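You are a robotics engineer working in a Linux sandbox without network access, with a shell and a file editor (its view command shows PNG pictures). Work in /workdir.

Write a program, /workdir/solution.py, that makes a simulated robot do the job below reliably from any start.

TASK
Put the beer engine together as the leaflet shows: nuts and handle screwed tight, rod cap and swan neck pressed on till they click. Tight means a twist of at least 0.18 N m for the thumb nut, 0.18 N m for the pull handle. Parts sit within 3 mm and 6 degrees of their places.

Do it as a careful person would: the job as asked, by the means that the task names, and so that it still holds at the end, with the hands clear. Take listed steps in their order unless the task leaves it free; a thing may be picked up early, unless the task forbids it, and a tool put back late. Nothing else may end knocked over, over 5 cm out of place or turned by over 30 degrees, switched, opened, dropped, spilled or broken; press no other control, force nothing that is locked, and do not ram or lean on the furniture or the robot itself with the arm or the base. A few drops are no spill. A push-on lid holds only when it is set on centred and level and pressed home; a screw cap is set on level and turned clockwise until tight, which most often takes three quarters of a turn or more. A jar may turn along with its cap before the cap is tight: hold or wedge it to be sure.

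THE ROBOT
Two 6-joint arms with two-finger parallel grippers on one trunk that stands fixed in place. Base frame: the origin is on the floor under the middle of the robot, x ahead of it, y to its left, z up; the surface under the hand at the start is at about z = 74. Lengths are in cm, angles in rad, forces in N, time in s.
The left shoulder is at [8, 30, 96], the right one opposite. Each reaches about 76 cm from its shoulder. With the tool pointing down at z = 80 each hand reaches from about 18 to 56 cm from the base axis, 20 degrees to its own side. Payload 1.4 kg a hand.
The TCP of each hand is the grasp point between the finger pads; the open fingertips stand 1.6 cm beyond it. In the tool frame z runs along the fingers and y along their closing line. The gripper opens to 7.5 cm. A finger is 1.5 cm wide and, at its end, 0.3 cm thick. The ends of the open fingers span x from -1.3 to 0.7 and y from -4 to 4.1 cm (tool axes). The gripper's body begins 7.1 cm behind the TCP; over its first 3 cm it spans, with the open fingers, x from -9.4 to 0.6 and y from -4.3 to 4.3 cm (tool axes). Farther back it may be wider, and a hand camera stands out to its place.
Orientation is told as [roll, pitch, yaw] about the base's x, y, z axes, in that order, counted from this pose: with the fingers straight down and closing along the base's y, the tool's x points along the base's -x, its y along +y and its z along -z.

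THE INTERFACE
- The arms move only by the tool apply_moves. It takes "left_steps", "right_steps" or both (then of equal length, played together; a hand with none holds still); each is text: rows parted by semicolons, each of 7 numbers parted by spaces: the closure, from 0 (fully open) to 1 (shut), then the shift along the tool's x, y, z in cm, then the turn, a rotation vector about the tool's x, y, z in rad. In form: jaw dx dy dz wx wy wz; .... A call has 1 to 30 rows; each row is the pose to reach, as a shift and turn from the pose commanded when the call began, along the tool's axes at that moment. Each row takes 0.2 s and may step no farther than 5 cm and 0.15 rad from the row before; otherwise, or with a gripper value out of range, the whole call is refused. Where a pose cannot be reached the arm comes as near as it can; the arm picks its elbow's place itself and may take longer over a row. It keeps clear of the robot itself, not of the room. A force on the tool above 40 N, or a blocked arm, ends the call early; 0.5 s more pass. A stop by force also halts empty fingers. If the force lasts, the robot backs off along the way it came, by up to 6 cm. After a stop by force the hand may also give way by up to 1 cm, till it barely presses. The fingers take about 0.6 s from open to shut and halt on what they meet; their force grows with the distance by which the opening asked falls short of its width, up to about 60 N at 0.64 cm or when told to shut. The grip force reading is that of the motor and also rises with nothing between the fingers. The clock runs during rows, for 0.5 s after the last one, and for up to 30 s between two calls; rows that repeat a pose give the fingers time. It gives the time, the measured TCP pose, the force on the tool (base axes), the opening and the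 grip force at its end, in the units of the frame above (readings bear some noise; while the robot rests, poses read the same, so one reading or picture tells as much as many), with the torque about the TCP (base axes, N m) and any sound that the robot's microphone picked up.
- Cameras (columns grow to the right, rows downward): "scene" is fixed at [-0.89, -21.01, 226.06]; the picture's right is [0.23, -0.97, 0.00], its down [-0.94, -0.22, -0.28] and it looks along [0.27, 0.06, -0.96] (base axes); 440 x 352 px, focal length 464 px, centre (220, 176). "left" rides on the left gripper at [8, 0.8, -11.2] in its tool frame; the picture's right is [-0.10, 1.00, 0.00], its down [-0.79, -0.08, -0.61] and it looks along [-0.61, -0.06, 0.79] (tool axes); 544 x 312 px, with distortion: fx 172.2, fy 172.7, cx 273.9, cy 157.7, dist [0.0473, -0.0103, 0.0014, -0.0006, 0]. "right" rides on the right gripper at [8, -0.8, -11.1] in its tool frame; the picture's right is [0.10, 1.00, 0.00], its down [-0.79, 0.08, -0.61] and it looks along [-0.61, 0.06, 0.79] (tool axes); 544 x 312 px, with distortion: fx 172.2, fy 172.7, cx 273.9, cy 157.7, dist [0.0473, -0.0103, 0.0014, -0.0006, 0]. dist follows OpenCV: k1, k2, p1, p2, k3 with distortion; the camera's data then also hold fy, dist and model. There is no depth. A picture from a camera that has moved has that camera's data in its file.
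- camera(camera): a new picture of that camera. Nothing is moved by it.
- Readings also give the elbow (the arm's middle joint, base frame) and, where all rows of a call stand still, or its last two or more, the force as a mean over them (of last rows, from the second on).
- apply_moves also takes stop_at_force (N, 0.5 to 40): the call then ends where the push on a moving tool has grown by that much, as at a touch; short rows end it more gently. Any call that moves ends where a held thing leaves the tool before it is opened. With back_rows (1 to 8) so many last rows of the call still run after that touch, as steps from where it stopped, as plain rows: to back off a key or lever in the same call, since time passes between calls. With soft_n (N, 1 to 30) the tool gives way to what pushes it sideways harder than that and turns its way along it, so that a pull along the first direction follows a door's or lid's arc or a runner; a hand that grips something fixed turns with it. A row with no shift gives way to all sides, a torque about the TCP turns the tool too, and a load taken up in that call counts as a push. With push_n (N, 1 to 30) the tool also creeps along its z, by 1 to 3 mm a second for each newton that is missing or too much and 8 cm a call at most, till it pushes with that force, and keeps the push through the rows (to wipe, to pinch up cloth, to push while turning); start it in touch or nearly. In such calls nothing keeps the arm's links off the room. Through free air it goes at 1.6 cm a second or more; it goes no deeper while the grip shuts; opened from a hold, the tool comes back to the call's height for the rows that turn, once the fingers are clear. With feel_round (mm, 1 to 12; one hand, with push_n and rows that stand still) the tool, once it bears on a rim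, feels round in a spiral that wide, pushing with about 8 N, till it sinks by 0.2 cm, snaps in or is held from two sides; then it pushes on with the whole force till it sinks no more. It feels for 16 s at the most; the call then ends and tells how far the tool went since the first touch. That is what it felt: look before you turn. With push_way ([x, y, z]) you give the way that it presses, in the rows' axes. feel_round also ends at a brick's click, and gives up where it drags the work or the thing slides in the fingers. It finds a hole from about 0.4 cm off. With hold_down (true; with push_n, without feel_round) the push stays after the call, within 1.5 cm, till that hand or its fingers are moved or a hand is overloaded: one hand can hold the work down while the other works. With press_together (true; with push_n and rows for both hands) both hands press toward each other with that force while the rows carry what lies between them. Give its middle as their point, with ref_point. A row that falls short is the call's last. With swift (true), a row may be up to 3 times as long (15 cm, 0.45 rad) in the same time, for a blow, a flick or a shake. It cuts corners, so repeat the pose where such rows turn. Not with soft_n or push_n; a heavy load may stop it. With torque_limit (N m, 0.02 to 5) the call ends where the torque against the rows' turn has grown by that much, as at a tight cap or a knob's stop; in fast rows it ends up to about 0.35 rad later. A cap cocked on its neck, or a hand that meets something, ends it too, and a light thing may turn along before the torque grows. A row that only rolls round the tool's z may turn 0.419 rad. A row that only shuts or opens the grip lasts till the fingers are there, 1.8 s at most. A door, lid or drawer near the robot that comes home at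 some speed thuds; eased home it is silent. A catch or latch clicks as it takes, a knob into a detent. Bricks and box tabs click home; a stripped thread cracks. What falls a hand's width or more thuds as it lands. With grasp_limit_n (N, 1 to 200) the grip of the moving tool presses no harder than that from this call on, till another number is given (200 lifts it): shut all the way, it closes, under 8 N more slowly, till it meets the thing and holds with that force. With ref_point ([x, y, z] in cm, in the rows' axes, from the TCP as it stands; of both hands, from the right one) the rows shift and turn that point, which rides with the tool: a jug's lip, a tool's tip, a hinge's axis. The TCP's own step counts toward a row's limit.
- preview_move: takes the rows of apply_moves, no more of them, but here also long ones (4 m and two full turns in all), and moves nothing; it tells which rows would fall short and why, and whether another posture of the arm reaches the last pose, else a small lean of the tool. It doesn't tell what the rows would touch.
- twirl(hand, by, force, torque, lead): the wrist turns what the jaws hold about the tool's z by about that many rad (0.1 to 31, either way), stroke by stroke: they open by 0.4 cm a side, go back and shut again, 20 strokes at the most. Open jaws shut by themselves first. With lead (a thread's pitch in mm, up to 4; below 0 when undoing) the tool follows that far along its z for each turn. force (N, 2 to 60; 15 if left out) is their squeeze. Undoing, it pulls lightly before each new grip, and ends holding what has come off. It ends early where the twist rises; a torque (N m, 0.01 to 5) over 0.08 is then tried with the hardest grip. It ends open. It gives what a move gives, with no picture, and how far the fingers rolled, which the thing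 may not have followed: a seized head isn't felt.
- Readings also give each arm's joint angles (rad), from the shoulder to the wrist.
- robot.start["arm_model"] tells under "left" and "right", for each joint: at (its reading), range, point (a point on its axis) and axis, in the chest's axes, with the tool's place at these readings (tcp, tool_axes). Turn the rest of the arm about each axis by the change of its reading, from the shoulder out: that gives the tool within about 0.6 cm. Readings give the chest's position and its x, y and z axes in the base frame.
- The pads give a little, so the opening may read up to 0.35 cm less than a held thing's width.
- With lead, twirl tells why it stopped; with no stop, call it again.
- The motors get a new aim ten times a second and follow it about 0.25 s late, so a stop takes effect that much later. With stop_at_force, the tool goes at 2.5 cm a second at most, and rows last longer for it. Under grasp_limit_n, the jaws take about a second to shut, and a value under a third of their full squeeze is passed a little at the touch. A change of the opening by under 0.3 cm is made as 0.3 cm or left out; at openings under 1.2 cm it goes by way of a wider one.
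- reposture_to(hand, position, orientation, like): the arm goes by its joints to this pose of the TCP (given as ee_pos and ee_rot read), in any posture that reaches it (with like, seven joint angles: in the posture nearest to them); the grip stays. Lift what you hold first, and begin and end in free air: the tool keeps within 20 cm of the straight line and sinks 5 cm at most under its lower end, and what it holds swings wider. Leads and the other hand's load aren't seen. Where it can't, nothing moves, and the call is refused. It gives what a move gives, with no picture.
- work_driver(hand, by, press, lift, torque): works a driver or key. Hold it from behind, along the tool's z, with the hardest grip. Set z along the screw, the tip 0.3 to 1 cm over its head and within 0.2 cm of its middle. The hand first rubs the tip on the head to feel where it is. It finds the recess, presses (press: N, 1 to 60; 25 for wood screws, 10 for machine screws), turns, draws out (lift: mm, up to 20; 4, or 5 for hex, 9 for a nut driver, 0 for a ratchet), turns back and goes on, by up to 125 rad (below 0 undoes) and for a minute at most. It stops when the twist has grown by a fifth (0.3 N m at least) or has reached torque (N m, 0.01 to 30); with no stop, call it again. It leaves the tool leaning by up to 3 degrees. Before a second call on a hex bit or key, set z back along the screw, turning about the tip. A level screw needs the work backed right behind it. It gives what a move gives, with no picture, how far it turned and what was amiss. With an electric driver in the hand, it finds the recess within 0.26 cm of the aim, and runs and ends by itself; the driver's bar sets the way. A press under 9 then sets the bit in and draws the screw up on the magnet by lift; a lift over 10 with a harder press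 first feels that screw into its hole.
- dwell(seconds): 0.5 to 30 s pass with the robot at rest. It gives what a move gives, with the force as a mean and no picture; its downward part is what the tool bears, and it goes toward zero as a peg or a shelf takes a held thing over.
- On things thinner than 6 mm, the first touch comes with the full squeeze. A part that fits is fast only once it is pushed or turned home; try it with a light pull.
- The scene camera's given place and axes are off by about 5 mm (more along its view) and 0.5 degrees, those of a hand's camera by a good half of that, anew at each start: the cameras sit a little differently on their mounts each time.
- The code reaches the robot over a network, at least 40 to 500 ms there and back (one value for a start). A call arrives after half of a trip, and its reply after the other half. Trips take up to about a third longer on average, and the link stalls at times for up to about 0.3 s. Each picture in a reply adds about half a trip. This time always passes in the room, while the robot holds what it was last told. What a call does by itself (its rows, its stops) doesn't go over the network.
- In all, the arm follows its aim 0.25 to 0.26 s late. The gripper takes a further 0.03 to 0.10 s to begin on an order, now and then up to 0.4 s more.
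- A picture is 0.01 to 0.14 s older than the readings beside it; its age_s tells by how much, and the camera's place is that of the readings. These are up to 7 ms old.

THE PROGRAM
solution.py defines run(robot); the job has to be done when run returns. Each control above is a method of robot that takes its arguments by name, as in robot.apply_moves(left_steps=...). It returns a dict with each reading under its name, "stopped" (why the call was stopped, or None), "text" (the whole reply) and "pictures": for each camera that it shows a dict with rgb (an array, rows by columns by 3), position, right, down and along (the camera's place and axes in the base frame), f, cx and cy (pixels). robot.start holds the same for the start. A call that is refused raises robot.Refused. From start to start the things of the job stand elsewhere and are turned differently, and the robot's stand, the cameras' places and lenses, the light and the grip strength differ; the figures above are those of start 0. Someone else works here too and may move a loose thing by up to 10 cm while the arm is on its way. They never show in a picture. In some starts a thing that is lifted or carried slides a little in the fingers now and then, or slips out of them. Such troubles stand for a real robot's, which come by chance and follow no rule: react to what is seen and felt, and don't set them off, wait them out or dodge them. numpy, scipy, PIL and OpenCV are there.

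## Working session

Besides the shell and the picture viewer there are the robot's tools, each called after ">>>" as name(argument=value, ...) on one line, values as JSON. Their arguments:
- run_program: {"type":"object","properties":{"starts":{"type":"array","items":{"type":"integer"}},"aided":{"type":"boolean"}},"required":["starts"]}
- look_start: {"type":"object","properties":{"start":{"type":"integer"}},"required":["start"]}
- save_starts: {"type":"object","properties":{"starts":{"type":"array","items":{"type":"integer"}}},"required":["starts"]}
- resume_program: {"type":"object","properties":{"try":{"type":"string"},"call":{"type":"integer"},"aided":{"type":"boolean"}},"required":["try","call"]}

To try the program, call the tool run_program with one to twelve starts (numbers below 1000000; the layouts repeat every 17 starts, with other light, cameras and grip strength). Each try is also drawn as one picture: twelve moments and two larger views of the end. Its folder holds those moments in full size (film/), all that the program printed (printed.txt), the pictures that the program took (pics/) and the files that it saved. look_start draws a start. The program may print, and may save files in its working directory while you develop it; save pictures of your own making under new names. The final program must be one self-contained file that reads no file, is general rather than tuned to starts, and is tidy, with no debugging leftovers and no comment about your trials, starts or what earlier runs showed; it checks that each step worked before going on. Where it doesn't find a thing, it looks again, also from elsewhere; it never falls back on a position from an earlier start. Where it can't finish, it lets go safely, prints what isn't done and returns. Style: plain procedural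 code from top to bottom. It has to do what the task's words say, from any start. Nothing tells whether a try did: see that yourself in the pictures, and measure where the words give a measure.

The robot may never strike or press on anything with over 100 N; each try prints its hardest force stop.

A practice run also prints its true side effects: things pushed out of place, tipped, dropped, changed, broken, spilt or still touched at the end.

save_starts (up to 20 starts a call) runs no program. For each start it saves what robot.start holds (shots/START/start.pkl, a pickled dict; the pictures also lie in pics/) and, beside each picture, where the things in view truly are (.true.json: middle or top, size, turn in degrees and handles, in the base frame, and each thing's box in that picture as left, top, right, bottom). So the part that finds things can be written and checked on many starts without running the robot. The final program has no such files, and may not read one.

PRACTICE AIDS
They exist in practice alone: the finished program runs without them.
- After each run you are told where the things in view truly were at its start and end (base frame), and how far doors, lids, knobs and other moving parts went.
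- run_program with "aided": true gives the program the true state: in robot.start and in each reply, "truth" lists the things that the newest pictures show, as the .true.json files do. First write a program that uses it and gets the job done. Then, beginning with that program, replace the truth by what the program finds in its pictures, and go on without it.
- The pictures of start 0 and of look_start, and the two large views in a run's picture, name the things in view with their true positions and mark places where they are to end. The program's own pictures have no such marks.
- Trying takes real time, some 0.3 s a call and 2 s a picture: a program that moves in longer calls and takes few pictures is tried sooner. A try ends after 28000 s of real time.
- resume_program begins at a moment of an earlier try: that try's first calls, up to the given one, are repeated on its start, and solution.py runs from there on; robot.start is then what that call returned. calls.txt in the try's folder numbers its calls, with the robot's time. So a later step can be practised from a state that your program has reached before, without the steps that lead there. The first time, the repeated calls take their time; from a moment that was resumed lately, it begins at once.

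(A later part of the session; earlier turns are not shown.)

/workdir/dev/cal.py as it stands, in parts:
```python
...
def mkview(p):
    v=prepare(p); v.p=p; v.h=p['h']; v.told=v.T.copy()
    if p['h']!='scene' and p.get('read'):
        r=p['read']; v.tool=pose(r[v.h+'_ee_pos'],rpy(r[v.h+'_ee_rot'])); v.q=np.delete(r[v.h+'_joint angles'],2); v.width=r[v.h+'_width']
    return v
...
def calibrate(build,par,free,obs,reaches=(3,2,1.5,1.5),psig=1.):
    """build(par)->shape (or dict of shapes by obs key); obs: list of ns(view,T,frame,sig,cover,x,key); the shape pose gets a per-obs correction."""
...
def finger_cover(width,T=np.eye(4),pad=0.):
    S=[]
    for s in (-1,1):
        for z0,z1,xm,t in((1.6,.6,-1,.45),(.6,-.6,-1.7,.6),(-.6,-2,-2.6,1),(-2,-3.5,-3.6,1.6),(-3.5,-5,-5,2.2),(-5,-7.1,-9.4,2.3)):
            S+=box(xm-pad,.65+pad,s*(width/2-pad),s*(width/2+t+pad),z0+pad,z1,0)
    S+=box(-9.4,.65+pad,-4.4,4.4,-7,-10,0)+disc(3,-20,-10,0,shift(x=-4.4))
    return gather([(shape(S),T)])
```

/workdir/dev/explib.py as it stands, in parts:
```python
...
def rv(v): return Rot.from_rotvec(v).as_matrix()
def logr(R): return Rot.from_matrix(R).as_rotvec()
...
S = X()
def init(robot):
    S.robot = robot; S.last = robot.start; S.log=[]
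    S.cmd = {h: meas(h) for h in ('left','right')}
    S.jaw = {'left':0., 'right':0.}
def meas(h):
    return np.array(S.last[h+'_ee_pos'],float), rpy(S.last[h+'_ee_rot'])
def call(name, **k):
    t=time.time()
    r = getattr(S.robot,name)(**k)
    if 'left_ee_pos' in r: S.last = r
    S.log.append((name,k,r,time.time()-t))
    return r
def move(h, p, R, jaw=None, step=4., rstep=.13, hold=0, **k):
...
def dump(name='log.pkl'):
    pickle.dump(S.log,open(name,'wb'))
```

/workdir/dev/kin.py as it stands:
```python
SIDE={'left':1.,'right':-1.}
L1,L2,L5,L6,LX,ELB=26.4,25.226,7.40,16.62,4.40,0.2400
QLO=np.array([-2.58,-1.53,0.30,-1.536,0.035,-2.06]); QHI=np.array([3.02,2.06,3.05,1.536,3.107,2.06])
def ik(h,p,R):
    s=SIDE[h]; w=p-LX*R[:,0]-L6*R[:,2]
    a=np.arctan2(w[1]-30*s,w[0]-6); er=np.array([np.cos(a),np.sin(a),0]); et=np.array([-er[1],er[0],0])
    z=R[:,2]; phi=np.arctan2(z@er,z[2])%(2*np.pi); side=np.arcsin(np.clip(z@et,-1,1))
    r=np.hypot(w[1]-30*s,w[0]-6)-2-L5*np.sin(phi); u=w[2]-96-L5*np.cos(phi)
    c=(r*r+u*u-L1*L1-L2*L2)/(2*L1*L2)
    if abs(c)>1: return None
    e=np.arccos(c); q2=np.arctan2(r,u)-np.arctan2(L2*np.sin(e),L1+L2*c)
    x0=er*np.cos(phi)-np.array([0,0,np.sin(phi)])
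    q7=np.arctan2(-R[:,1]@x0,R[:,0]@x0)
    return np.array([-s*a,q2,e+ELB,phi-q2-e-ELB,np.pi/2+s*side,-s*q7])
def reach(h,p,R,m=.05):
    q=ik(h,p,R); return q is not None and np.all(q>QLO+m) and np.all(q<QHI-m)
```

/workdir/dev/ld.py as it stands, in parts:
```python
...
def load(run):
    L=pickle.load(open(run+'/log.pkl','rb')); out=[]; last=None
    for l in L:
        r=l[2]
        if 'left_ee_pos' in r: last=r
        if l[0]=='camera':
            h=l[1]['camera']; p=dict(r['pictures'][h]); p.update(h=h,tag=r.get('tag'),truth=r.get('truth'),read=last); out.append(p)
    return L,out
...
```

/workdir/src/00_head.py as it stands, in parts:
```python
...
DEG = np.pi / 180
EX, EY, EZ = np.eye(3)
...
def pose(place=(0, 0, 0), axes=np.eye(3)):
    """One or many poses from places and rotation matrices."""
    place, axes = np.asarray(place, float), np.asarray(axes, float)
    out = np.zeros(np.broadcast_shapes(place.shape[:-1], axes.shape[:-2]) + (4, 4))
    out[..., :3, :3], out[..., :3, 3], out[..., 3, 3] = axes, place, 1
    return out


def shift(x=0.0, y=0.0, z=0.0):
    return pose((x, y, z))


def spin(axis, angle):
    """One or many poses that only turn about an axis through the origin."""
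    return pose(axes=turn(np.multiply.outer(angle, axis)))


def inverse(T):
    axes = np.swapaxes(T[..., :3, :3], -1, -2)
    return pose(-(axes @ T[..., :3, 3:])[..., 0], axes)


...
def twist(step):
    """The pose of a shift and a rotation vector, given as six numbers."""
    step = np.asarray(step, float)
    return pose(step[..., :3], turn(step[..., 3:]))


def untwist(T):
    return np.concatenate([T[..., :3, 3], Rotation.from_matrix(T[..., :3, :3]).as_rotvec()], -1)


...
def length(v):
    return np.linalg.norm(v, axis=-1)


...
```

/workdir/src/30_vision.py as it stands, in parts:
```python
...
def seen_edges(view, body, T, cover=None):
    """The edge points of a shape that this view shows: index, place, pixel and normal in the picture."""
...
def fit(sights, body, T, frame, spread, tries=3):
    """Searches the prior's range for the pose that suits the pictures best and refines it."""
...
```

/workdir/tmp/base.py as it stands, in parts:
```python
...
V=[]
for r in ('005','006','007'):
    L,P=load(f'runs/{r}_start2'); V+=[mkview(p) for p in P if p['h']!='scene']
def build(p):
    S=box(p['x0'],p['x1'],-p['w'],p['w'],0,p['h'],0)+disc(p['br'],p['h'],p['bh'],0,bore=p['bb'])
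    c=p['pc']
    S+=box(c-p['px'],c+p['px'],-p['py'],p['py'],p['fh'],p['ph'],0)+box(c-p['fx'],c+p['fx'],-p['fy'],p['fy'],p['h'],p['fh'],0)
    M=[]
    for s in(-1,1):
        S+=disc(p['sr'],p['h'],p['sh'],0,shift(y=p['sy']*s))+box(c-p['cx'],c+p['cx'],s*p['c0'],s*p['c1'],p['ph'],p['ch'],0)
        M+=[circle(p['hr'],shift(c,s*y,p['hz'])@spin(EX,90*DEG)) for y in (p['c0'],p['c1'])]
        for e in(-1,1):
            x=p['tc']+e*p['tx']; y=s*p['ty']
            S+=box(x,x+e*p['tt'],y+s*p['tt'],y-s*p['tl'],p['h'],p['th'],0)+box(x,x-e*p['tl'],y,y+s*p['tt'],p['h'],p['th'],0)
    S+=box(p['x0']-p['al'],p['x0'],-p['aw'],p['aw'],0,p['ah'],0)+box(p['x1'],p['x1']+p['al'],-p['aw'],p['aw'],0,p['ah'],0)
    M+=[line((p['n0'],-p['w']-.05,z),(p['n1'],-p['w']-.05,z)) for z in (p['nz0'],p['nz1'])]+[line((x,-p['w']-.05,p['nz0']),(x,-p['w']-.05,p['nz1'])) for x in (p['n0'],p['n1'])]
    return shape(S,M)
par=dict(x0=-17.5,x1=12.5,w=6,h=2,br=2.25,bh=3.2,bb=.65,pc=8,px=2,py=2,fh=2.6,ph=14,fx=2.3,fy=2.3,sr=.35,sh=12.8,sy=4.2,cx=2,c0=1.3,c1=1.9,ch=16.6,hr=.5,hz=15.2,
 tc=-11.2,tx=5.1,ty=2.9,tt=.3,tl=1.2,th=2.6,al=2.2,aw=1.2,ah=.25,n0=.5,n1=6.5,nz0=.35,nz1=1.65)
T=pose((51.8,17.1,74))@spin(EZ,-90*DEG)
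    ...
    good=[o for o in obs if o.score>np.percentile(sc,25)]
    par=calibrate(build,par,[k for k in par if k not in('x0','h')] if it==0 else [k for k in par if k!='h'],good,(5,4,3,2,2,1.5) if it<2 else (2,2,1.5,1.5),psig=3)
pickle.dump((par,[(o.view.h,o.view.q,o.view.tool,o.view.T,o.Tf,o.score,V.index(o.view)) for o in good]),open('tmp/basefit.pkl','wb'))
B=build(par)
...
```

View /workdir/tmp/a.png

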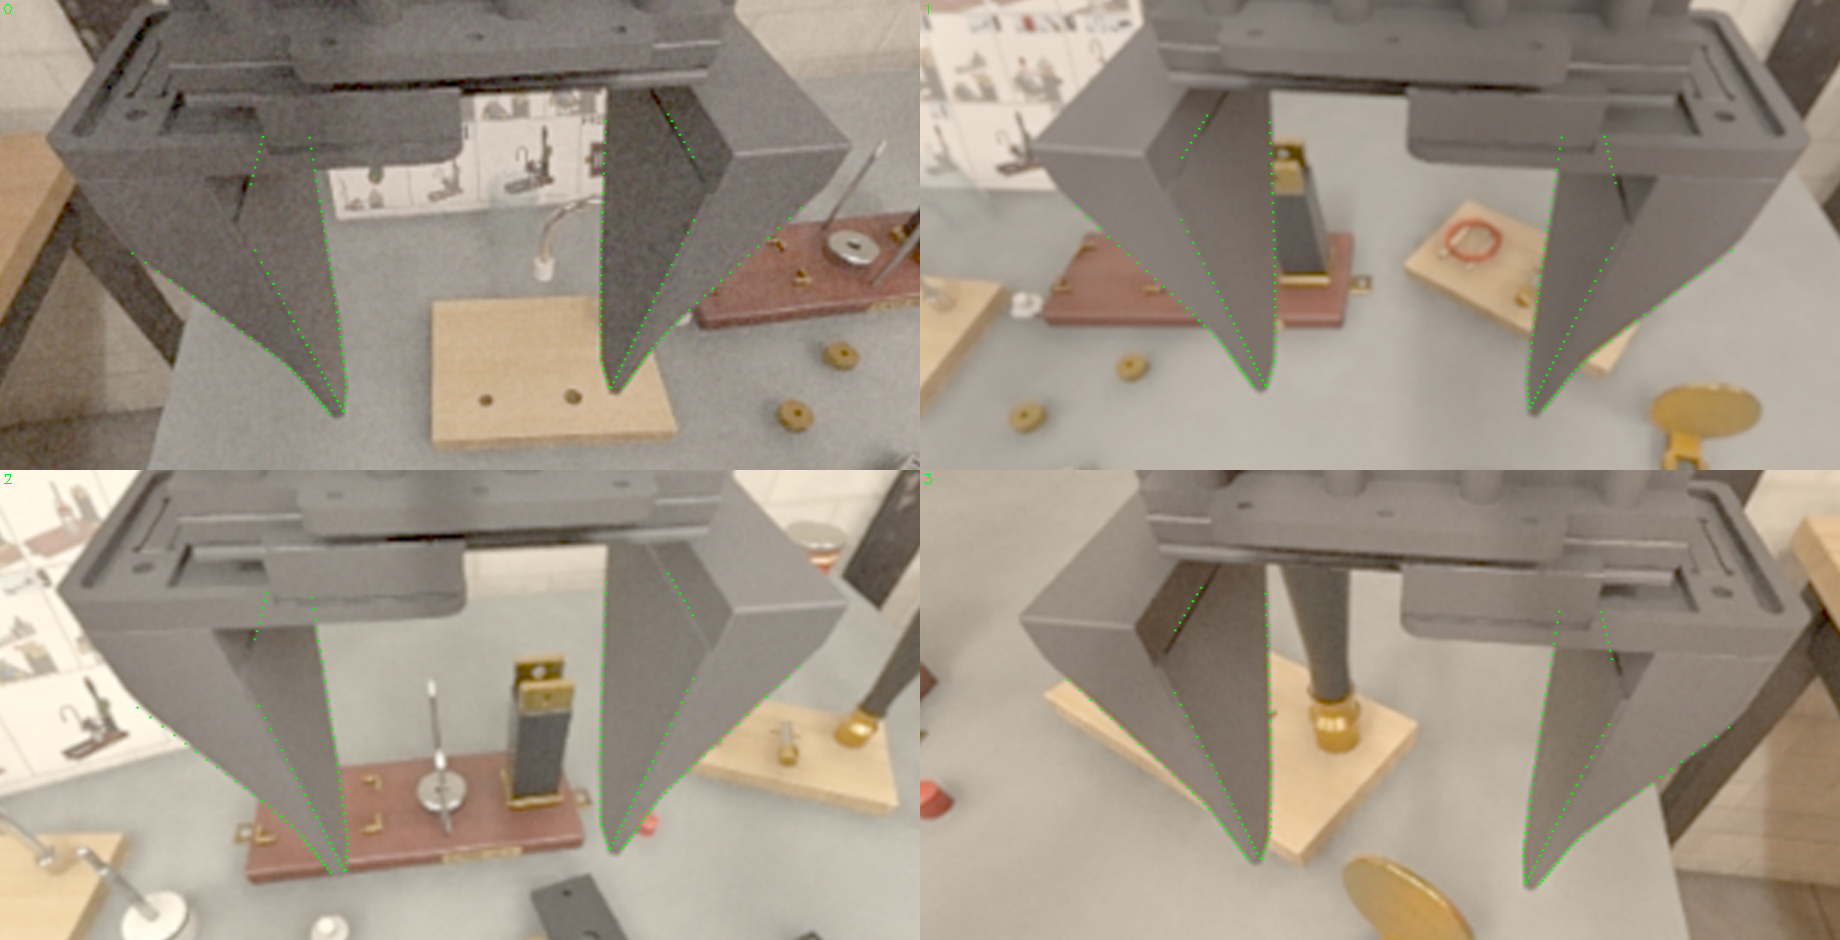

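```bash
cd /workdir; python3 - <<'E'
s=open('tmp/base.py').read()
s=s.replace("V.index(o.view)","[id(x) for x in V].index(id(o.view))").replace("[k for k in par if k not in('x0','h')] if it==0 else [k for k in par if k!='h']","[k for k in par if k not in('x0','x1','tt')]")
s=s.replace("pc=8,px=2,py=2,fh=2.6,ph=14","pc=8.55,px=2.15,py=1.85,fh=2.8,ph=13.35").replace("sh=12.8,sy=4.2","sh=12.6,sy=4.35").replace("ch=16.6","ch=15.85").replace("hz=15.2","hz=14.7").replace("bh=3.2","bh=3.5").replace("tx=5.1,ty=2.9,tt=.3,tl=1.2","tx=5.15,ty=2.95,tt=.3,tl=1.5").replace("x0=-17.5,x1=12.5","x0=-17.45,x1=12.48")
open('tmp/base.py','w').write(s)
E
python3 tmp/base.py | tail -1
cat > src/20_arm.py <<'E'


# ---------------------------------------------------------------- the arms' kinematics

SIDE = {"left": 1, "right": -1}
UPPER, FORE, WRIST, HAND, CRANK, ELBOW = 26.4, 25.226, 7.4, 16.62, 4.4, 0.24
DOWN = np.diag([-1.0, 1, -1])


def joints(hand, T):
    """Joint angles for one or many tool poses, all counted as on the right arm; NaN out of reach."""
    x, y, z = T[..., :3, 0], T[..., :3, 1], T[..., :3, 2]
    wrist = T[..., :3, 3] - CRANK * x - HAND * z - (6, 30 * SIDE[hand], 96)
    swing = np.arctan2(wrist[..., 1], wrist[..., 0])
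    outward = np.stack([np.cos(swing), np.sin(swing), 0 * swing], -1)
    dip = np.arctan2(np.sum(z * outward, -1), z[..., 2]) % (2 * np.pi)
    lean = np.arcsin(np.clip(np.sum(z * np.cross(EZ, outward), -1), -1, 1))
    far, high = length(wrist[..., :2]) - 2 - WRIST * np.sin(dip), wrist[..., 2] - WRIST * np.cos(dip)
    cos = (far ** 2 + high ** 2 - UPPER ** 2 - FORE ** 2) / (2 * UPPER * FORE)
    bend = np.arccos(np.where(np.abs(cos) <= 1, cos, np.nan))
    lift = np.arctan2(far, high) - np.arctan2(FORE * np.sin(bend), UPPER + FORE * cos)
    below = outward * np.cos(dip)[..., None] - np.multiply.outer(np.sin(dip), EZ)
    roll = np.arctan2(-np.sum(y * below, -1), np.sum(x * below, -1))
    return np.stack([swing, lift, bend + ELBOW, dip - lift - bend - ELBOW, lean, roll], -1)


def links(hand, q):
    """The frames after each joint, and last the tool's, for one or many sets of joint angles."""
    forearm = FORE * np.array([-np.sin(ELBOW), 0, np.cos(ELBOW)])
    offsets = [(6, 30 * SIDE[hand], 96), (2, 0, 0), (0, 0, UPPER), forearm, (0, 0, WRIST), (0, 0, 0)]
    frames, T = [], np.eye(4)
    for offset, axis, angle in zip(offsets, (EZ, EY, EY, EY, -EX, EZ), np.moveaxis(q, -1, 0)):
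        T = T @ pose(offset) @ spin(axis, angle)
        frames.append(T)
    return frames + [T @ shift(CRANK, 0, HAND)]
E
cat > tmp/err.py <<'E'
exec(open('dev/cal.py').read()); exec(open('src/20_arm.py').read())
par,D=pickle.load(open('tmp/basefit.pkl','rb'))
T0=pose((51.8,17.1,74))@spin(EZ,-90*DEG)
print(max(np.abs(links(h,joints(h,tool))[-1]-tool).max() for h,q,tool,*_ in D))
D=[d for d in D if d[5]>.5]
def res(x,model,show=False):
    B=T0@twist([x[0],x[1],0,0,0,x[2]]); out=[]
    for h,q,tool,cam,Tf,sc,i in D:
        k=0 if h=='left' else 1; y=x[3+k*18:3+k*18+18]; q=joints(h,tool); F=links(h,q)
        com=[(F[1]@shift(z=13))[:3,3],(F[2]@shift(-3,0,12))[:3,3],F[3][:3,3],(F[5]@shift(z=5))[:3,3]]
        m=[1.2,1.,.7,1.]; ax=(EZ,EY,EY,EY,-EX,EZ); first=(1,2,3,5)
        tau=np.array([sum(mm*np.cross(c-F[j][:3,3],-EZ)@(F[j][:3,:3]@ax[j]) for c,mm,f in zip(com,m,first) if f>=j) for j in range(6)])/100
        dq=y[:6]*(model>=1)+y[12:18]*tau*(model>=2)
        C=links(h,q+dq)[-1]@inverse(tool)@cam@twist(y[6:12])
        true=B@inverse(Tf)@cam
        e=untwist(inverse(C)@true); out.append(np.r_[e[:3],e[3:]*20])
        if show: print(i,h,q,e[:3],np.degrees(e[3:]))
    return np.array(out)
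for model in (0,1,2):
    r=least_squares(lambda x:np.r_[res(x,model).ravel(),x*.02],np.zeros(39),loss='soft_l1',f_scale=.1)
    e=res(r.x,model); print(model,'mad',1.48*np.median(np.abs(e),0)*[1,1,1,2.86,2.86,2.86],'base',r.x[:3])
    for k in (0,1): y=r.x[3+k*18:21+k*18]; print('  dq',np.degrees(y[:6]),'mount',y[6:9],np.degrees(y[9:12]),'sag',np.degrees(y[12:]))
res(r.x,2,True)
E
python3 tmp/err.py | head -42
```

```text
w=5.90 h=2.11 br=2.25 bh=3.55 bb=0.59 pc=8.56 px=2.15 py=1.85 fh=2.94 ph=13.38 fx=2.50 fy=2.27 sr=0.29 sh=12.61 sy=4.34 cx=1.97 c0=1.27 c1=1.94 ch=15.90 hr=0.51 hz=14.76 tc=-11.30 tx=5.13 ty=2.92 tl=1.37 th=2.72 al=2.32 aw=1.13 ah=0.22 n0=0.06? n1=6.49? nz0=0.29 nz1=1.57 | score 0.55
2.842170943040401e-14
0 mad [0.25 0.14 0.28 1.02 0.94 2.09] base [0.03 0.17 0.01]
  dq [-0. -0. -0.  0. -0.  0.] mount [-0.46 -0.26  0.36] [ 0.96  0.85 -3.02] sag [ 0.  0. -0. -0.  0.  0.]
  dq [ 0. -0. -0.  0. -0.  0.] mount [-0.25  0.44 -1.28] [-2.39  1.58 -3.61] sag [0. 0. 0. 0. 0. 0.]
1 mad [0.11 0.12 0.1  0.28 0.3  0.31] base [-1.71 -0.36  0.04]
  dq [ 2.43  0.19 -0.09  2.89 -0.87  6.28] mount [-1.61 -0.2   0.44] [-0.36  4.27 -6.17] sag [ 0. -0.  0.  0. -0.  0.]
  dq [ 2.81  0.08 -0.13 -2.34 -2.71 -0.04] mount [-0.73  0.24 -0.93] [ 0.15  2.45 -3.43] sag [0. 0. 0. 0. 0. 0.]
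2 mad [0.12 0.1  0.09 0.28 0.25 0.31] base [-1.8  -0.38  0.04]
  dq [ 2.53  0.05 -0.56  2.75 -0.9   7.88] mount [-1.93 -0.16  0.49] [-0.46  5.27 -7.4 ] sag [-0.    0.03  1.25  5.24  4.82  0.  ]
  dq [ 2.84 -0.22  0.19 -1.78 -2.77 -0.08] mount [-0.71  0.24 -0.83] [-0.24  2.28 -3.4 ] sag [-0.    0.43 -1.26 -1.08 25.59  0.  ]
0 left [-0.41  0.63  0.96  1.39  0.21 -0.91] [-0.13  0.01 -0.17] [-0.12  0.27  0.14]
1 left [-0.34  0.47  1.22  1.2   0.09 -0.34] [-0.21  0.13 -0.14] [0.06 0.12 0.27]
2 left [-0.26  0.46  1.24  1.19 -0.06  0.25] [-0.02  0.15 -0.07] [ 0.06 -0.1   0.18]
3 left [-0.18  0.55  1.1   1.32 -0.19  0.85] [-0.07  0.07  0.03] [-0.08  0.05  0.13]
4 left [ 0.    0.29  1.59  0.99 -0.44  0.99] [ 0.03  0.11 -0.03] [0.04 0.13 0.  ]
5 left [-0.18  0.06  1.89  0.7  -0.17  0.3 ] [ 0.15 -0.14 -0.2 ] [-0.5  -0.11  0.08]
6 left [-0.43  0.08  1.86  0.71  0.21 -0.38] [-0.01 -0.21 -0.3 ] [-0.67 -0.04  0.21]
7 left [-0.59  0.38  1.47  1.05  0.46 -1.05] [-0.08  0.06 -0.06] [-0.07  0.18  0.48]
8 right [ 0.86  0.82  0.78  1.01 -0.08  0.14] [0.2  0.01 0.03] [ 0.02 -0.07  0.11]
9 right [ 0.72  0.89  0.67  1.1   0.2  -0.36] [0.06 0.03 0.01] [ 0.01 -0.12 -0.16]
10 left [ 0.02  0.9   1.24  1.01 -0.23 -1.5 ] [0.02 0.25 0.02] [ 0.1  -0.25 -0.27]
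11 left [ 0.04  0.47  2.33 -0.39 -0.91  0.72] [-0.02 -0.02 -0.04] [0.13 0.43 0.04]
13 left [-0.07  0.8   1.2   1.13 -0.03 -1.56] [-0.08  0.22  0.01] [ 0.    0.11 -0.17]
14 left [-0.17  0.47  1.79  0.61 -0.36  0.91] [-0.    0.06  0.05] [0.31 0.52 0.29]
16 left [-0.28  0.85  0.78  1.21 -0.63  1.09] [-0.01 -0.06  0.11] [ 0.3  -0.07 -0.1 ]
17 left [-0.18  0.8   0.88  1.41 -0.18 -1.79] [-0.12 -0.12  0.01] [-0.18  0.46  0.58]
20 left [-0.04  0.62  2.21 -0.74  0.3  -0.16] [ 0.03  0.03 -0.03] [ 0.4   0.06 -0.32]
23 left [ 0.28  0.34  2.44  0.02 -0.74  1.1 ] [ 0.22 -0.32  0.38] [-0.52 -0.47  0.21]
25 left [ 0.38  0.5   2.11  0.45 -0.91  1.47] [-0.12  0.06 -0.05] [-0.17  0.44 -0.41]
29 left [-0.45  0.05  2.47  0.16 -0.37  0.63] [0.07 0.03 0.  ] [0.62 0.19 0.27]
30 left [-0.42  0.36  2.12  0.54  0.1  -0.67] [ 0.14 -0.36  0.2 ] [-0.7  -0.08 -0.  ]
31 left [-0.64  0.23  2.23  0.55 -0.2   1.02] [ 0.36 -0.85  0.02] [ 0.31 -0.24  1.49]
35 left [ 0.67  0.03  2.71 -0.08 -0.18  0.61] [-0.03  0.   -0.06] [ 0.12 -0.17 -0.62]
40 left [ 0.74  0.28  2.16  0.27 -0.24  0.9 ] [-0.12 -0.03  0.22] [-0.22 -0.21 -0.83]
47 right [ 0.93  0.92  0.91  0.41 -0.54  0.38] [-0.09 -0.04 -0.01] [0.19 0.19 0.41]
49 right [ 0.94  0.99  0.72  0.65 -0.74  0.6 ] [-0.22 -0.03  0.15] [0.3  0.2  0.55]
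50 right [ 0.79  1.    0.53  1.07  0.18 -0.29] [0.2  0.06 0.15] [ 0.08  0.11 -0.1 ]
51 right [ 0.58  0.65  1.95 -0.33 -0.41  0.32] [-0.17 -0.02 -0.09] [-0.16  0.07  0.17]
52 right [ 0.74  0.91  1.31  0.66 -0.89  1.23] [ 0.1   0.32 -0.01] [ 0.32 -0.34 -0.22]
54 right [ 1.22  0.6   2.19 -0.49 -0.89  0.61] [ 0.08 -0.18 -0.03] [-0.59 -0.39 -0.06]
55 right [ 1.21  0.59  2.21 -0.51 -0.84  0.56] [ 0.   -0.17 -0.  ] [-0.42 -0.03  0.01]
56 right [ 1.21  0.6   2.2  -0.51 -0.84  0.56] [-0.   -0.16  0.  ] [-0.42 -0.03  0.02]
```

View /workdir/tmp/a.png

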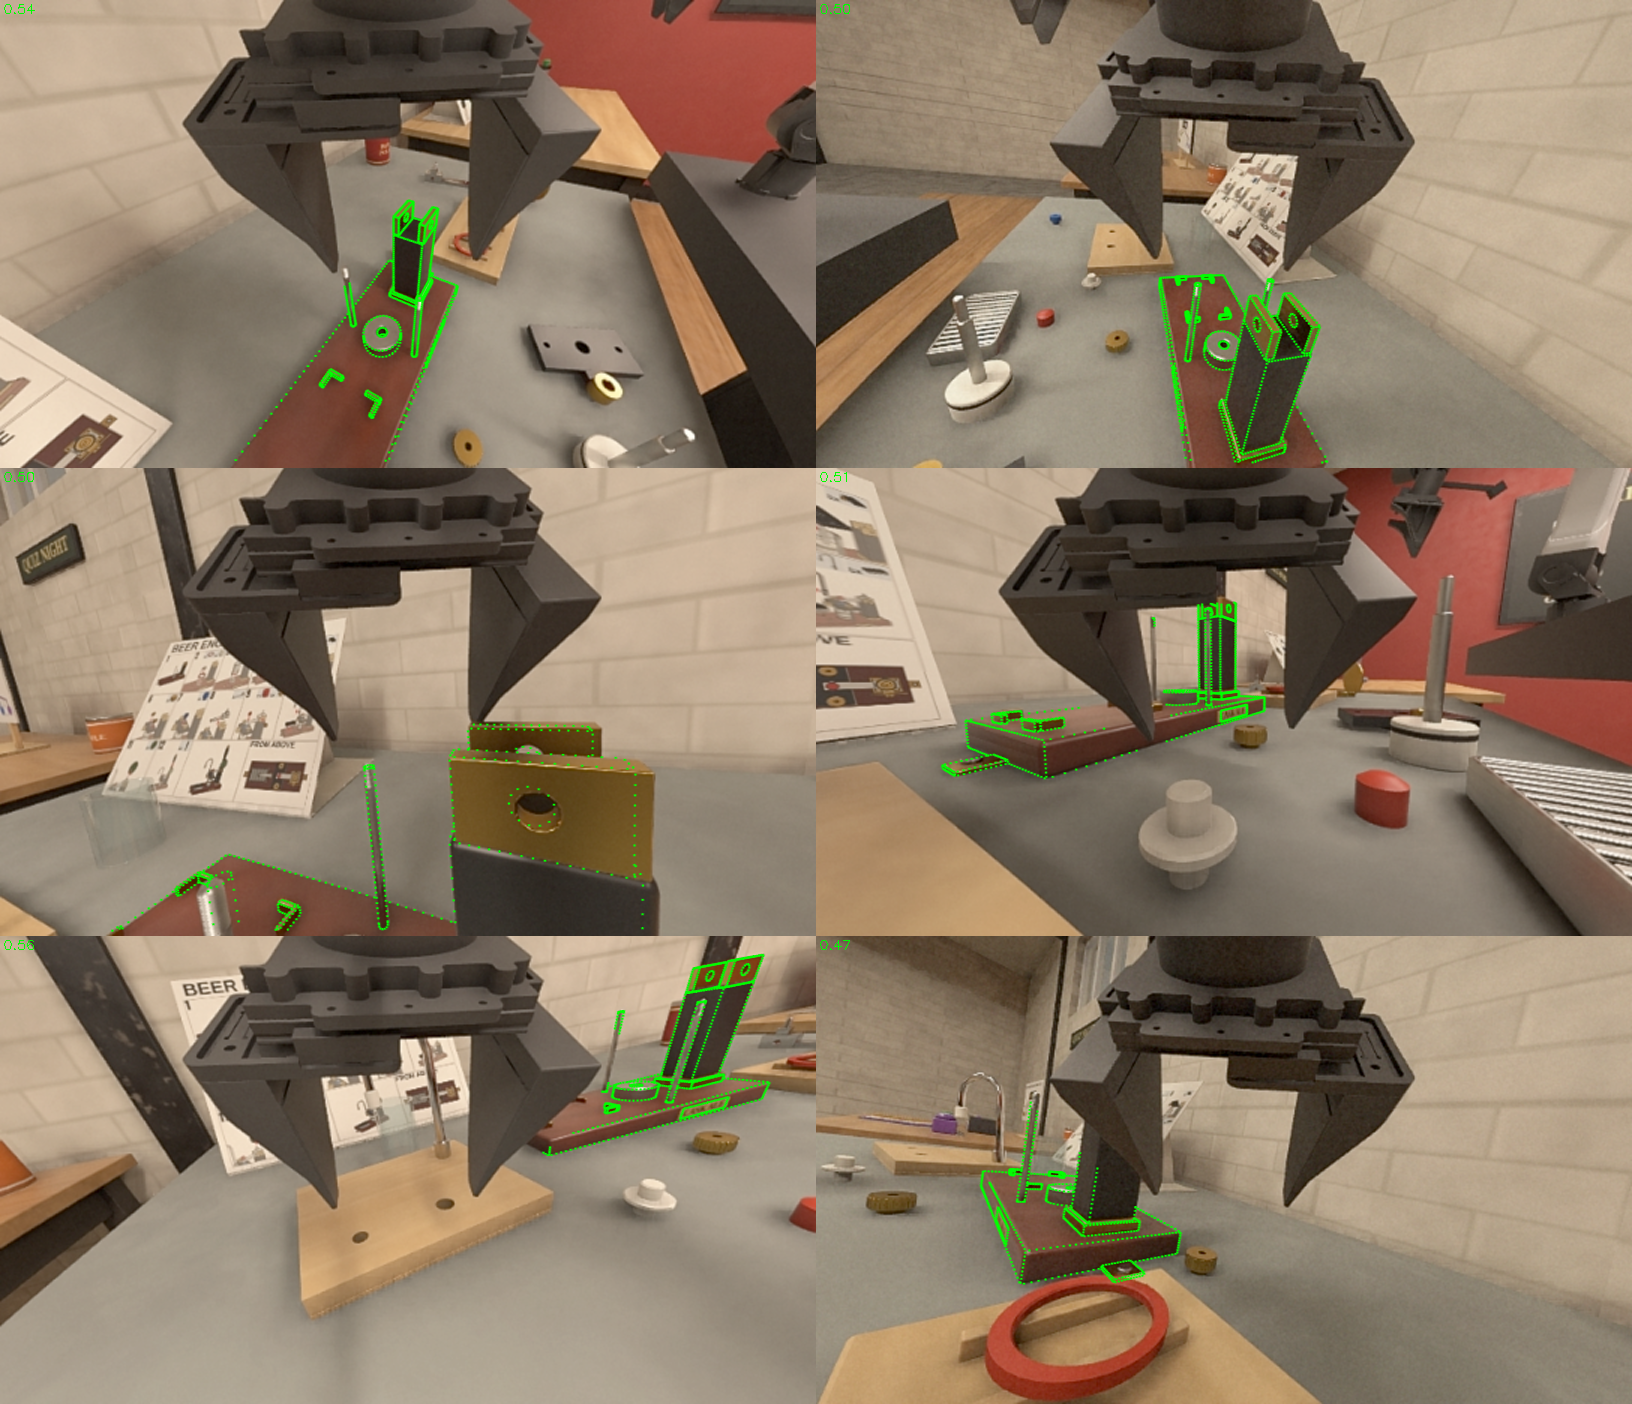

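```bash
cd /workdir; cat > dev/e1.py <<'E'
def run(robot):
    init(robot)
    rng=np.random.default_rng(0)
    move('right',[28,-42,110],tool(0,20))
    for p,R in ((np.array([44,21,95.]),tool(-20,35)),):
        move('left',[32,30,108],tool(0,25)); move('left',p,R)
        for k in range(16):
            d=np.zeros(6)
            if k<12: d[k//2]=(1.5 if k<6 else .08)*(-1)**k
            else: d=rng.normal(0,1,6)*[1,1,1,.05,.05,.05]
            move('left',p+d[:3],rv(d[3:])@R); r=move('left',p,R,hold=1)
            call('camera',camera='left')
        f=open('servo.txt','w')
        for gain in (1,.7):
          for k in range(4):
            t=p+rng.normal(0,.6,3); move('left',t,R,hold=1)
            for it in range(5):
                m,Q=meas('left'); e=t-m; w=logr(R@Q.T); print(gain,k,it,e.round(2),np.degrees(w).round(2),S.last['left_force'],file=f)
                c,C=S.cmd['left']; move('left',c+gain*e,rv(w*gain)@C,hold=1)
            call('camera',camera='left')
        move('left',p,R,hold=1)
        for ax in range(3):
          for k in range(12):
            c,C=S.cmd['left']; move('left',c+np.eye(3)[ax]*.05*(1 if k<6 else -1),C); print('creep',ax,(S.cmd['left'][0]-p).round(2),(meas('left')[0]-p).round(2),S.last['left_force'],file=f)
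        for j in (.3,.6,.8,1,.6):
            r=move('left',p,R,jaw=j,hold=4); call('camera',camera='left'); print(j,r['left_width'],r['left_finger_force'])
    dump()
E
cat dev/explib.py dev/kin.py dev/crude.py dev/e1.py > solution.py
```

```text
(no output)
```

>>> run_program(starts=[2])

```text
start 2: the program ran to its end; ended at 146 s after 154 calls; force stops 0; side effects: none; picture: runs/008_start2/film.png
truly, at the start (base frame, cm): inlet poppet middle [35.3, 35.7, 75.3], turned -104.0 degrees; sealing ring middle [46.5, -4.2, 77.0], turned -91.0 degrees; pump cylinder middle [57.1, 50.0, 77.7], turned 124.0 degrees; piston middle [28.1, 18.6, 80.0], turned -89.0 degrees; cylinder head middle [28.9, 8.2, 75.3], turned -66.0 degrees; gland bush middle [24.4, 63.4, 75.1], turned 73.0 degrees; rocker arm middle [59.0, -29.2, 76.6], turned 9.0 degrees; pivot pin middle [45.1, -12.1, 76.8], turned -91.0 degrees; drip catcher middle [24.1, 28.5, 75.0], turned -86.0 degrees; pump clip middle [39.8, -29.3, 78.2], turned -47.0 degrees; thumb nut middle [57.7, 1.7, 74.8], turned -66.0 degrees; thumb nut middle [39.7, 22.7, 74.8], turned 19.0 degrees; rod cap middle [30.6, 28.7, 74.9], turned -167.0 degrees; swan neck middle [45.5, 46.6, 82.6], turned -88.0 degrees; pull handle middle [48.2, -18.2, 85.5], turned -91.0 degrees; peg board middle [46.4, -10.7, 75.7], turned -91.0 degrees
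truly, at the end (base frame, cm): sealing ring middle [46.5, -4.2, 77.0], turned -91.0 degrees; pump cylinder middle [57.1, 50.0, 77.7], turned 124.0 degrees; piston middle [28.1, 18.6, 80.0], turned -89.0 degrees; cylinder head middle [28.9, 8.2, 75.3], turned -66.0 degrees; gland bush middle [24.4, 63.4, 75.1], turned 73.0 degrees; rocker arm middle [59.0, -29.2, 76.6], turned 9.0 degrees; pivot pin middle [45.1, -12.1, 76.8], turned -91.0 degrees; drip catcher middle [24.1, 28.5, 75.0], turned -86.0 degrees; pump clip middle [39.8, -29.3, 78.2], turned -47.0 degrees; thumb nut middle [57.7, 1.7, 74.8], turned -66.0 degrees; thumb nut middle [39.7, 22.7, 74.8], turned 19.0 degrees; rod cap middle [30.6, 28.7, 74.9], turned -167.0 degrees; swan neck middle [45.5, 46.6, 82.6], turned -88.0 degrees; pull handle middle [48.2, -18.2, 85.5], turned -91.0 degrees; parts block middle [41.4, 49.5, 75.0], turned -88.0 degrees; peg board middle [46.4, -10.7, 75.7], turned -91.0 degrees
0.3 5.3 0.0
0.6 3.0 0.2
0.8 1.5 0.0
1 0.0 45.2
0.6 3.0 0.0
```

```bash
cd /workdir; sed -n '1,10p;21,30p;41,64p' runs/008_start2/servo.txt | tr -s ' '; cat > tmp/hyst.py <<'E'
exec(open('dev/cal.py').read()); exec(open('src/20_arm.py').read())
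s=open('tmp/base.py').read(); exec(s[s.index('def build'):s.index('par=dict')])
par,D=pickle.load(open('tmp/basefit.pkl','rb')); B=build(par)
L,P=load('runs/008_start2'); V=[mkview(p) for p in P]
T0=pose((51.8,17.1,74))@spin(EZ,-90*DEG)
v=V[0]; f=fit([(v,finger_cover(v.width,v.tool,.4))],B,T0,v.tool,[.7,.7,.7,.03,.03,.03],tries=6); E=inverse(v.tool)@T0@inverse(f.T)@v.tool
print(untwist(E),f.score)
out=[]
for v in V:
    tool=v.tool@E; v.T=tool@inverse(v.tool)@v.told
    f=fit([(v,finger_cover(v.width,tool,.4))],B,T0,tool,[.3,.3,.3,.01,.01,.01]); true=T0@inverse(f.T)@tool
    print(true[:3,3]-tool[:3,3],np.degrees(untwist(true@inverse(tool))[3:]),np.degrees(joints('left',true@inverse(E))-joints('left',v.tool)),v.p['read']['left_force'],round(f.score,2))
E
python3 tmp/hyst.py
```

```text
1 0 0 [ 0.18 -0.07 0.03] [-0.12 -0.07 0.05] [-2.6, -1.0, -0.5]
1 0 1 [-0.15 0.1 -0.1 ] [-0.05 0.15 0.1 ] [-2.5, 0.5, -0.5]
1 0 2 [ 0.07 -0.05 0.2 ] [-0.08 -0.21 -0. ] [0.9, -0.6, -0.5]
1 0 3 [-0.08 -0. -0.04] [-0.09 0.04 0.05] [-0.6, -0.9, -0.8]
1 0 4 [0.03 0.02 0.04] [ 0.13 -0.04 0.09] [-0.4, 0.8, -0.9]
1 1 0 [-0.04 0.07 0.04] [ 0.19 0.12 -0.08] [2.7, 0.2, -0.5]
1 1 1 [ 0.02 -0. 0.06] [ 0. 0.01 -0.12] [-0.4, 0.1, -1.4]
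1 1 2 [-0.02 0.04 -0.07] [ 0. 0.01 -0. ] [-0.4, 0.0, -1.4]
1 1 3 [-0.01 -0. -0.04] [-0.04 -0.1 -0.12] [1.9, -0.2, 0.5]
1 1 4 [-0.02 -0.08 -0.04] [0. 0.01 0.28] [1.9, -0.8, 0.0]
0.7 0 0 [ 0.04 0.04 -0.03] [-0.15 0.13 -0.02] [-3.3, 1.1, -1.7]
0.7 0 1 [ 0.03 -0.02 -0.01] [-0.03 0.2 -0.07] [0.7, -1.0, 0.3]
0.7 0 2 [ 0.01 -0.01 -0.01] [ 0.05 -0.13 0. ] [-2.2, 0.6, -1.0]
0.7 0 3 [ 0.01 -0.01 -0.01] [ 0.05 -0.13 0. ] [-1.2, 0.1, -0.6]
0.7 0 4 [ 0.01 -0.01 0.04] [ 0.05 -0.13 0. ] [0.1, -0.1, 0.5]
0.7 1 0 [ 0.03 0.05 -0.06] [0.15 0.01 0.09] [-3.7, 1.3, -1.5]
0.7 1 1 [ 0.01 -0.02 -0.06] [ 0.15 0.01 -0.02] [-0.6, 0.6, 1.0]
0.7 1 2 [ 0.03 -0.03 0.06] [-0.12 -0.07 0.05] [-0.6, -0.7, -0.4]
0.7 1 3 [0.04 0. 0.05] [-0.12 -0.07 0.05] [-1.8, 1.0, -1.7]
0.7 1 4 [0.04 0. 0.05] [-0.12 -0.07 0.05] [-2.4, 0.6, -1.3]
creep 0 [0.05 0. 0. ] [-0.1 0.05 -0.04] [-1.8, 0.3, -1.3]
creep 0 [0.1 0. 0. ] [-0.03 0.08 -0.07] [-2.7, 0.4, 0.0]
creep 0 [0.15 0. 0. ] [-0.03 0.08 -0.07] [-1.8, 0.4, -1.0]
creep 0 [0.2 0. 0. ] [-0.03 0.08 -0.07] [-1.6, 1.1, -0.8]
creep 0 [0.25 0. 0. ] [ 0.09 0.02 -0.07] [-1.7, 1.1, -0.3]
creep 0 [0.3 0. 0. ] [ 0.09 0.02 -0.07] [-2.9, 0.2, -0.8]
creep 0 [0.25 0. 0. ] [ 0.09 0.02 -0.07] [-1.5, 1.1, -1.2]
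creep 0 [0.2 0. 0. ] [ 0.09 0.02 -0.07] [-1.7, 0.0, -0.4]
creep 0 [0.15 0. 0. ] [ 0. -0.01 -0.17] [1.9, 0.5, 0.9]
creep 0 [0.1 0. 0. ] [ 0. -0.01 -0.17] [1.4, 0.1, 0.3]
creep 0 [0.05 0. 0. ] [ 0. -0.04 -0.08] [2.5, -0.3, 1.1]
creep 0 [0. 0. 0.] [-0.16 0.03 -0.13] [-1.6, 0.1, -1.6]
creep 1 [0. 0.05 0. ] [-0.12 0.01 -0.08] [0.1, 0.2, -0.6]
creep 1 [0. 0.1 0. ] [-0.1 0.11 -0.05] [-0.2, -0.3, -1.2]
creep 1 [0. 0.15 0. ] [-0.1 0.12 -0.05] [0.2, 0.2, -0.9]
creep 1 [0. 0.2 0. ] [-0.01 0.18 0.02] [-1.8, -0.2, -0.9]
creep 1 [0. 0.25 0. ] [-0.02 0.26 0. ] [0.7, -0.7, -0.1]
creep 1 [0. 0.3 0. ] [ 0.02 0.38 -0.02] [-0.8, 0.4, 0.1]
creep 1 [0. 0.25 0. ] [ 0.02 0.38 -0.02] [-2.2, 0.3, -0.9]
creep 1 [0. 0.2 0. ] [ 0.02 0.28 -0.02] [-2.9, 0.8, -0.5]
creep 1 [0. 0.15 0. ] [-0.02 0.21 -0.02] [-1.5, 0.6, 0.2]
creep 1 [0. 0.1 0. ] [-0.03 0.15 -0.01] [-2.2, 0.5, -0.1]
creep 1 [0. 0.05 0. ] [-0.03 0.15 -0.01] [-2.0, 0.3, -0.1]
creep 1 [0. 0. 0.] [-0.04 0.08 -0.03] [-2.4, 1.4, 0.3]
[ 0.76  0.02  0.54  0.03  0.05 -0.03] 0.5827820391135172
[0.02 0.   0.01] [-0.    0.05 -0.01] [ 0.01  0.07 -0.11  0.09 -0.02  0.01] [3.8, 0.5, 0.4] 0.58
[-0.02 -0.14  0.04] [-0.    0.04 -0.26] [-0.2   0.04 -0.15  0.16 -0.04  0.04] [0.3, -0.4, 0.1] 0.59
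[ 0.01 -0.04  0.04] [-0.04  0.05 -0.05] [-0.03  0.06 -0.17  0.16 -0.06 -0.01] [-2.2, 0.8, 0.0] 0.58
[-0.03 -0.16  0.04] [-0.02  0.08 -0.28] [-0.21  0.06 -0.18  0.19 -0.07  0.04] [1.8, -1.3, 1.0] 0.59
[-0.01 -0.14  0.09] [ 0.    0.01 -0.24] [-0.21  0.02 -0.23  0.22 -0.02  0.03] [0.1, -0.2, 1.0] 0.59
[-0.01 -0.17  0.03] [-0.02  0.11 -0.29] [-0.22  0.12 -0.25  0.24 -0.07  0.03] [-0.1, -1.1, -0.9] 0.6
[-0.01 -0.08  0.  ] [-0.05  0.04 -0.27] [-0.07  0.05 -0.07  0.06 -0.16  0.13] [0.9, -1.0, -0.9] 0.59
[0.02 0.01 0.06] [-0.08  0.07 -0.05] [ 0.07  0.05 -0.22  0.22 -0.14  0.05] [-1.9, 0.9, -0.8] 0.59
[0.02 0.01 0.03] [-0.08  0.06 -0.03] [ 0.07  0.06 -0.16  0.14 -0.13  0.03] [1.9, 0.2, 0.0] 0.59
[-0.   -0.18  0.07] [-0.01  0.04 -0.31] [-0.24  0.08 -0.27  0.22 -0.06  0.05] [0.1, -0.4, 1.1] 0.58
[-0.03 -0.16  0.05] [-0.02  0.07 -0.28] [-0.22  0.05 -0.19  0.2  -0.06  0.03] [1.8, 0.1, 0.0] 0.6
[0.01 0.02 0.01] [-0.05  0.08 -0.08] [ 0.09  0.08 -0.14  0.14 -0.15  0.09] [2.3, 0.8, 0.7] 0.59
[-0.04 -0.14  0.04] [-0.03  0.05 -0.31] [-0.18  0.01 -0.12  0.16 -0.11  0.09] [-3.2, 1.0, -0.8] 0.59
[-0.03 -0.12  0.01] [-0.    0.04 -0.12] [-0.19  0.02 -0.05  0.06  0.03 -0.06] [0.5, 0.1, -1.2] 0.58
[-0.02 -0.13  0.05] [-0.05  0.06 -0.21] [-0.17  0.04 -0.17  0.17 -0.07 -0.  ] [-2.1, -0.1, -1.7] 0.58
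[-0.05 -0.17  0.06] [-0.    0.01 -0.3 ] [-0.26 -0.04 -0.09  0.14 -0.03  0.04] [-0.7, 0.1, -0.5] 0.58
[ 0.03 -0.13  0.06] [-0.04  0.11 -0.24] [-0.14  0.18 -0.39  0.31 -0.1   0.05] [-0.5, -1.0, 0.1] 0.6
[-0.03 -0.11  0.04] [-0.    0.03 -0.22] [-0.17  0.   -0.1   0.13 -0.04  0.04] [1.0, -0.8, 0.1] 0.57
[-0.03 -0.03  0.03] [-0.03  0.03 -0.13] [-0.03 -0.04 -0.03  0.11 -0.08  0.06] [-1.9, 0.6, -0.5] 0.58
[ 0.03 -0.08  0.04] [-0.02  0.11 -0.19] [-0.07  0.18 -0.32  0.25 -0.11  0.07] [-0.1, -0.6, -0.4] 0.6
[-0.01 -0.05  0.03] [-0.04  0.03 -0.2 ] [-0.03  0.01 -0.1   0.13 -0.13  0.11] [-0.1, -0.4, -1.5] 0.59
[-0.   -0.1   0.07] [ 0.08  0.08 -0.17] [-0.16  0.1  -0.31  0.3   0.04  0.04] [0.3, 0.2, 0.2] 0.59
[ 0.02 -0.09  0.06] [-0.06  0.07 -0.09] [-0.1   0.1  -0.27  0.22 -0.06 -0.05] [-1.5, -0.1, -0.4] 0.6
[-0.02 -0.13  0.06] [-0.16  0.03 -0.32] [-0.09  0.   -0.13  0.14 -0.27  0.1 ] [-1.8, 0.6, -1.7] 0.6
[ 0.03 -0.    0.04] [-0.07  0.08 -0.03] [ 0.05  0.1  -0.22  0.19 -0.12  0.02] [2.1, -0.1, 0.5] 0.59
[ 0.02 -0.    0.05] [-0.03  0.03 -0.01] [ 0.02  0.04 -0.16  0.15 -0.06  0.01] [-0.2, 0.9, -0.2] 0.58
[ 0.   -0.    0.05] [-0.03  0.02 -0.01] [ 0.02 -0.   -0.12  0.14 -0.05 -0.  ] [0.7, 0.3, -1.1] 0.57
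[ 0.02 -0.03  0.07] [ 0.01  0.06 -0.05] [-0.04  0.08 -0.26  0.24 -0.01  0.  ] [-0.5, 0.0, -0.4] 0.56
[ 0.02 -0.05  0.06] [ 0.01  0.06 -0.05] [-0.06  0.09 -0.27  0.24  0.   -0.01] [-0.2, 0.3, 0.3] 0.57
```

```bash
cd /workdir
cat > tmp/arm.py <<'E'
exec(open('dev/cal.py').read()); exec(open('src/20_arm.py').read())
s=open('tmp/base.py').read(); exec(s[s.index('def build'):s.index('par=dict')])
par,D=pickle.load(open('tmp/basefit.pkl','rb'))
V=[]
for r in ('005','006','007'):
    L,P=load(f'runs/{r}_start2'); V+=[mkview(p) for p in P if p['h']!='scene']
T0=pose((51.8,17.1,74))@spin(EZ,-90*DEG)
def model(x,v):
    y=x[4:16] if v.h=='left' else x[16:]
    return links(v.h,joints(v.h,v.tool)+y[:6])[-1]@twist(y[6:])
M=[(V[i],inverse(Tf)@tool) for h,q,tool,cam,Tf,sc,i in D if sc>.5]
x=np.zeros(28)
for it in range(4):
    def res(x):
        B=T0@twist([x[0],x[1],0,0,0,x[2]])
        return np.array([untwist(inverse(model(x,v))@B@pose(Z[:3,3]*(1+x[3]),Z[:3,:3]))*[1,1,1,25,25,25] for v,Z in M])
    pr=np.r_[.01,.01,.1,.01,np.tile([10,10,10,2,2,2,.1,.1,.1,2,2,2],2)]
    x=least_squares(lambda x:np.r_[res(x).ravel(),x*pr],x,loss='soft_l1',f_scale=.08).x
    print('mad',1.48*np.median(np.abs(res(x)),0)*[1,1,1,2.29,2.29,2.29],'base',x[:3],'scale',round(x[3],4),len(M))
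    if it==3: break
    B=T0@twist([x[0],x[1],0,0,0,x[2]]); obs=[]; sig=np.array([.15,.15,.15,.006,.006,.006])
    for v in V:
        tool=model(x,v); v.T=tool@inverse(v.tool)@v.told; cover=finger_cover(v.width,tool,.4)
        if len(seen_edges(v,build(par),B,cover)[0])<250: continue
        f=fit([(v,cover)],build(par),B,tool,sig); obs.append(SimpleNamespace(view=v,T=B,frame=tool,sig=sig,cover=cover,x=f.x,score=f.score))
    par=calibrate(build,par,[k for k in par if k not in('x0','x1','tt')],obs,(4,3,2,1.5,1.5),psig=3)
    M=[(o.view,inverse(o.Tf)@o.frame) for o in obs if o.score>.45]
for k in (4,16): print(np.degrees(x[k:k+6]),x[k+6:k+9],np.degrees(x[k+9:k+12]))
pickle.dump((par,x),open('tmp/arm.pkl','wb'))
E
python3 tmp/arm.py | tail -5
```

```text
mad [0.07 0.08 0.07 0.22 0.17 0.16] base [-1.86 -0.46  0.04] scale 0.0001 55
w=5.91 h=2.07 br=2.25 bh=3.52 bb=0.59 pc=8.55 px=2.15 py=1.87 fh=2.93 ph=13.40 fx=2.51 fy=2.27 sr=0.29 sh=12.61 sy=4.34 cx=1.98 c0=1.28 c1=1.96 ch=15.88 hr=0.49 hz=14.74 tc=-11.29 tx=5.13 ty=2.91 tl=1.37 th=2.69 al=2.32 aw=1.09 ah=0.17 n0=-0.49 n1=6.64? nz0=0.29 nz1=1.57 | score 0.52
mad [0.07 0.08 0.07 0.21 0.17 0.17] base [-1.88 -0.47  0.04] scale 0.0004 56
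[ 2.66  0.2  -0.22  3.28 -0.97 -0.67] [ 0.   -0.1   0.38] [ 0.34 -0.32 -0.6 ]
[ 2.96  0.35 -0.27 -2.61 -2.76 -2.16] [ 0.4  -0.03 -0.99] [ 0.17  0.11 -2.11]
```

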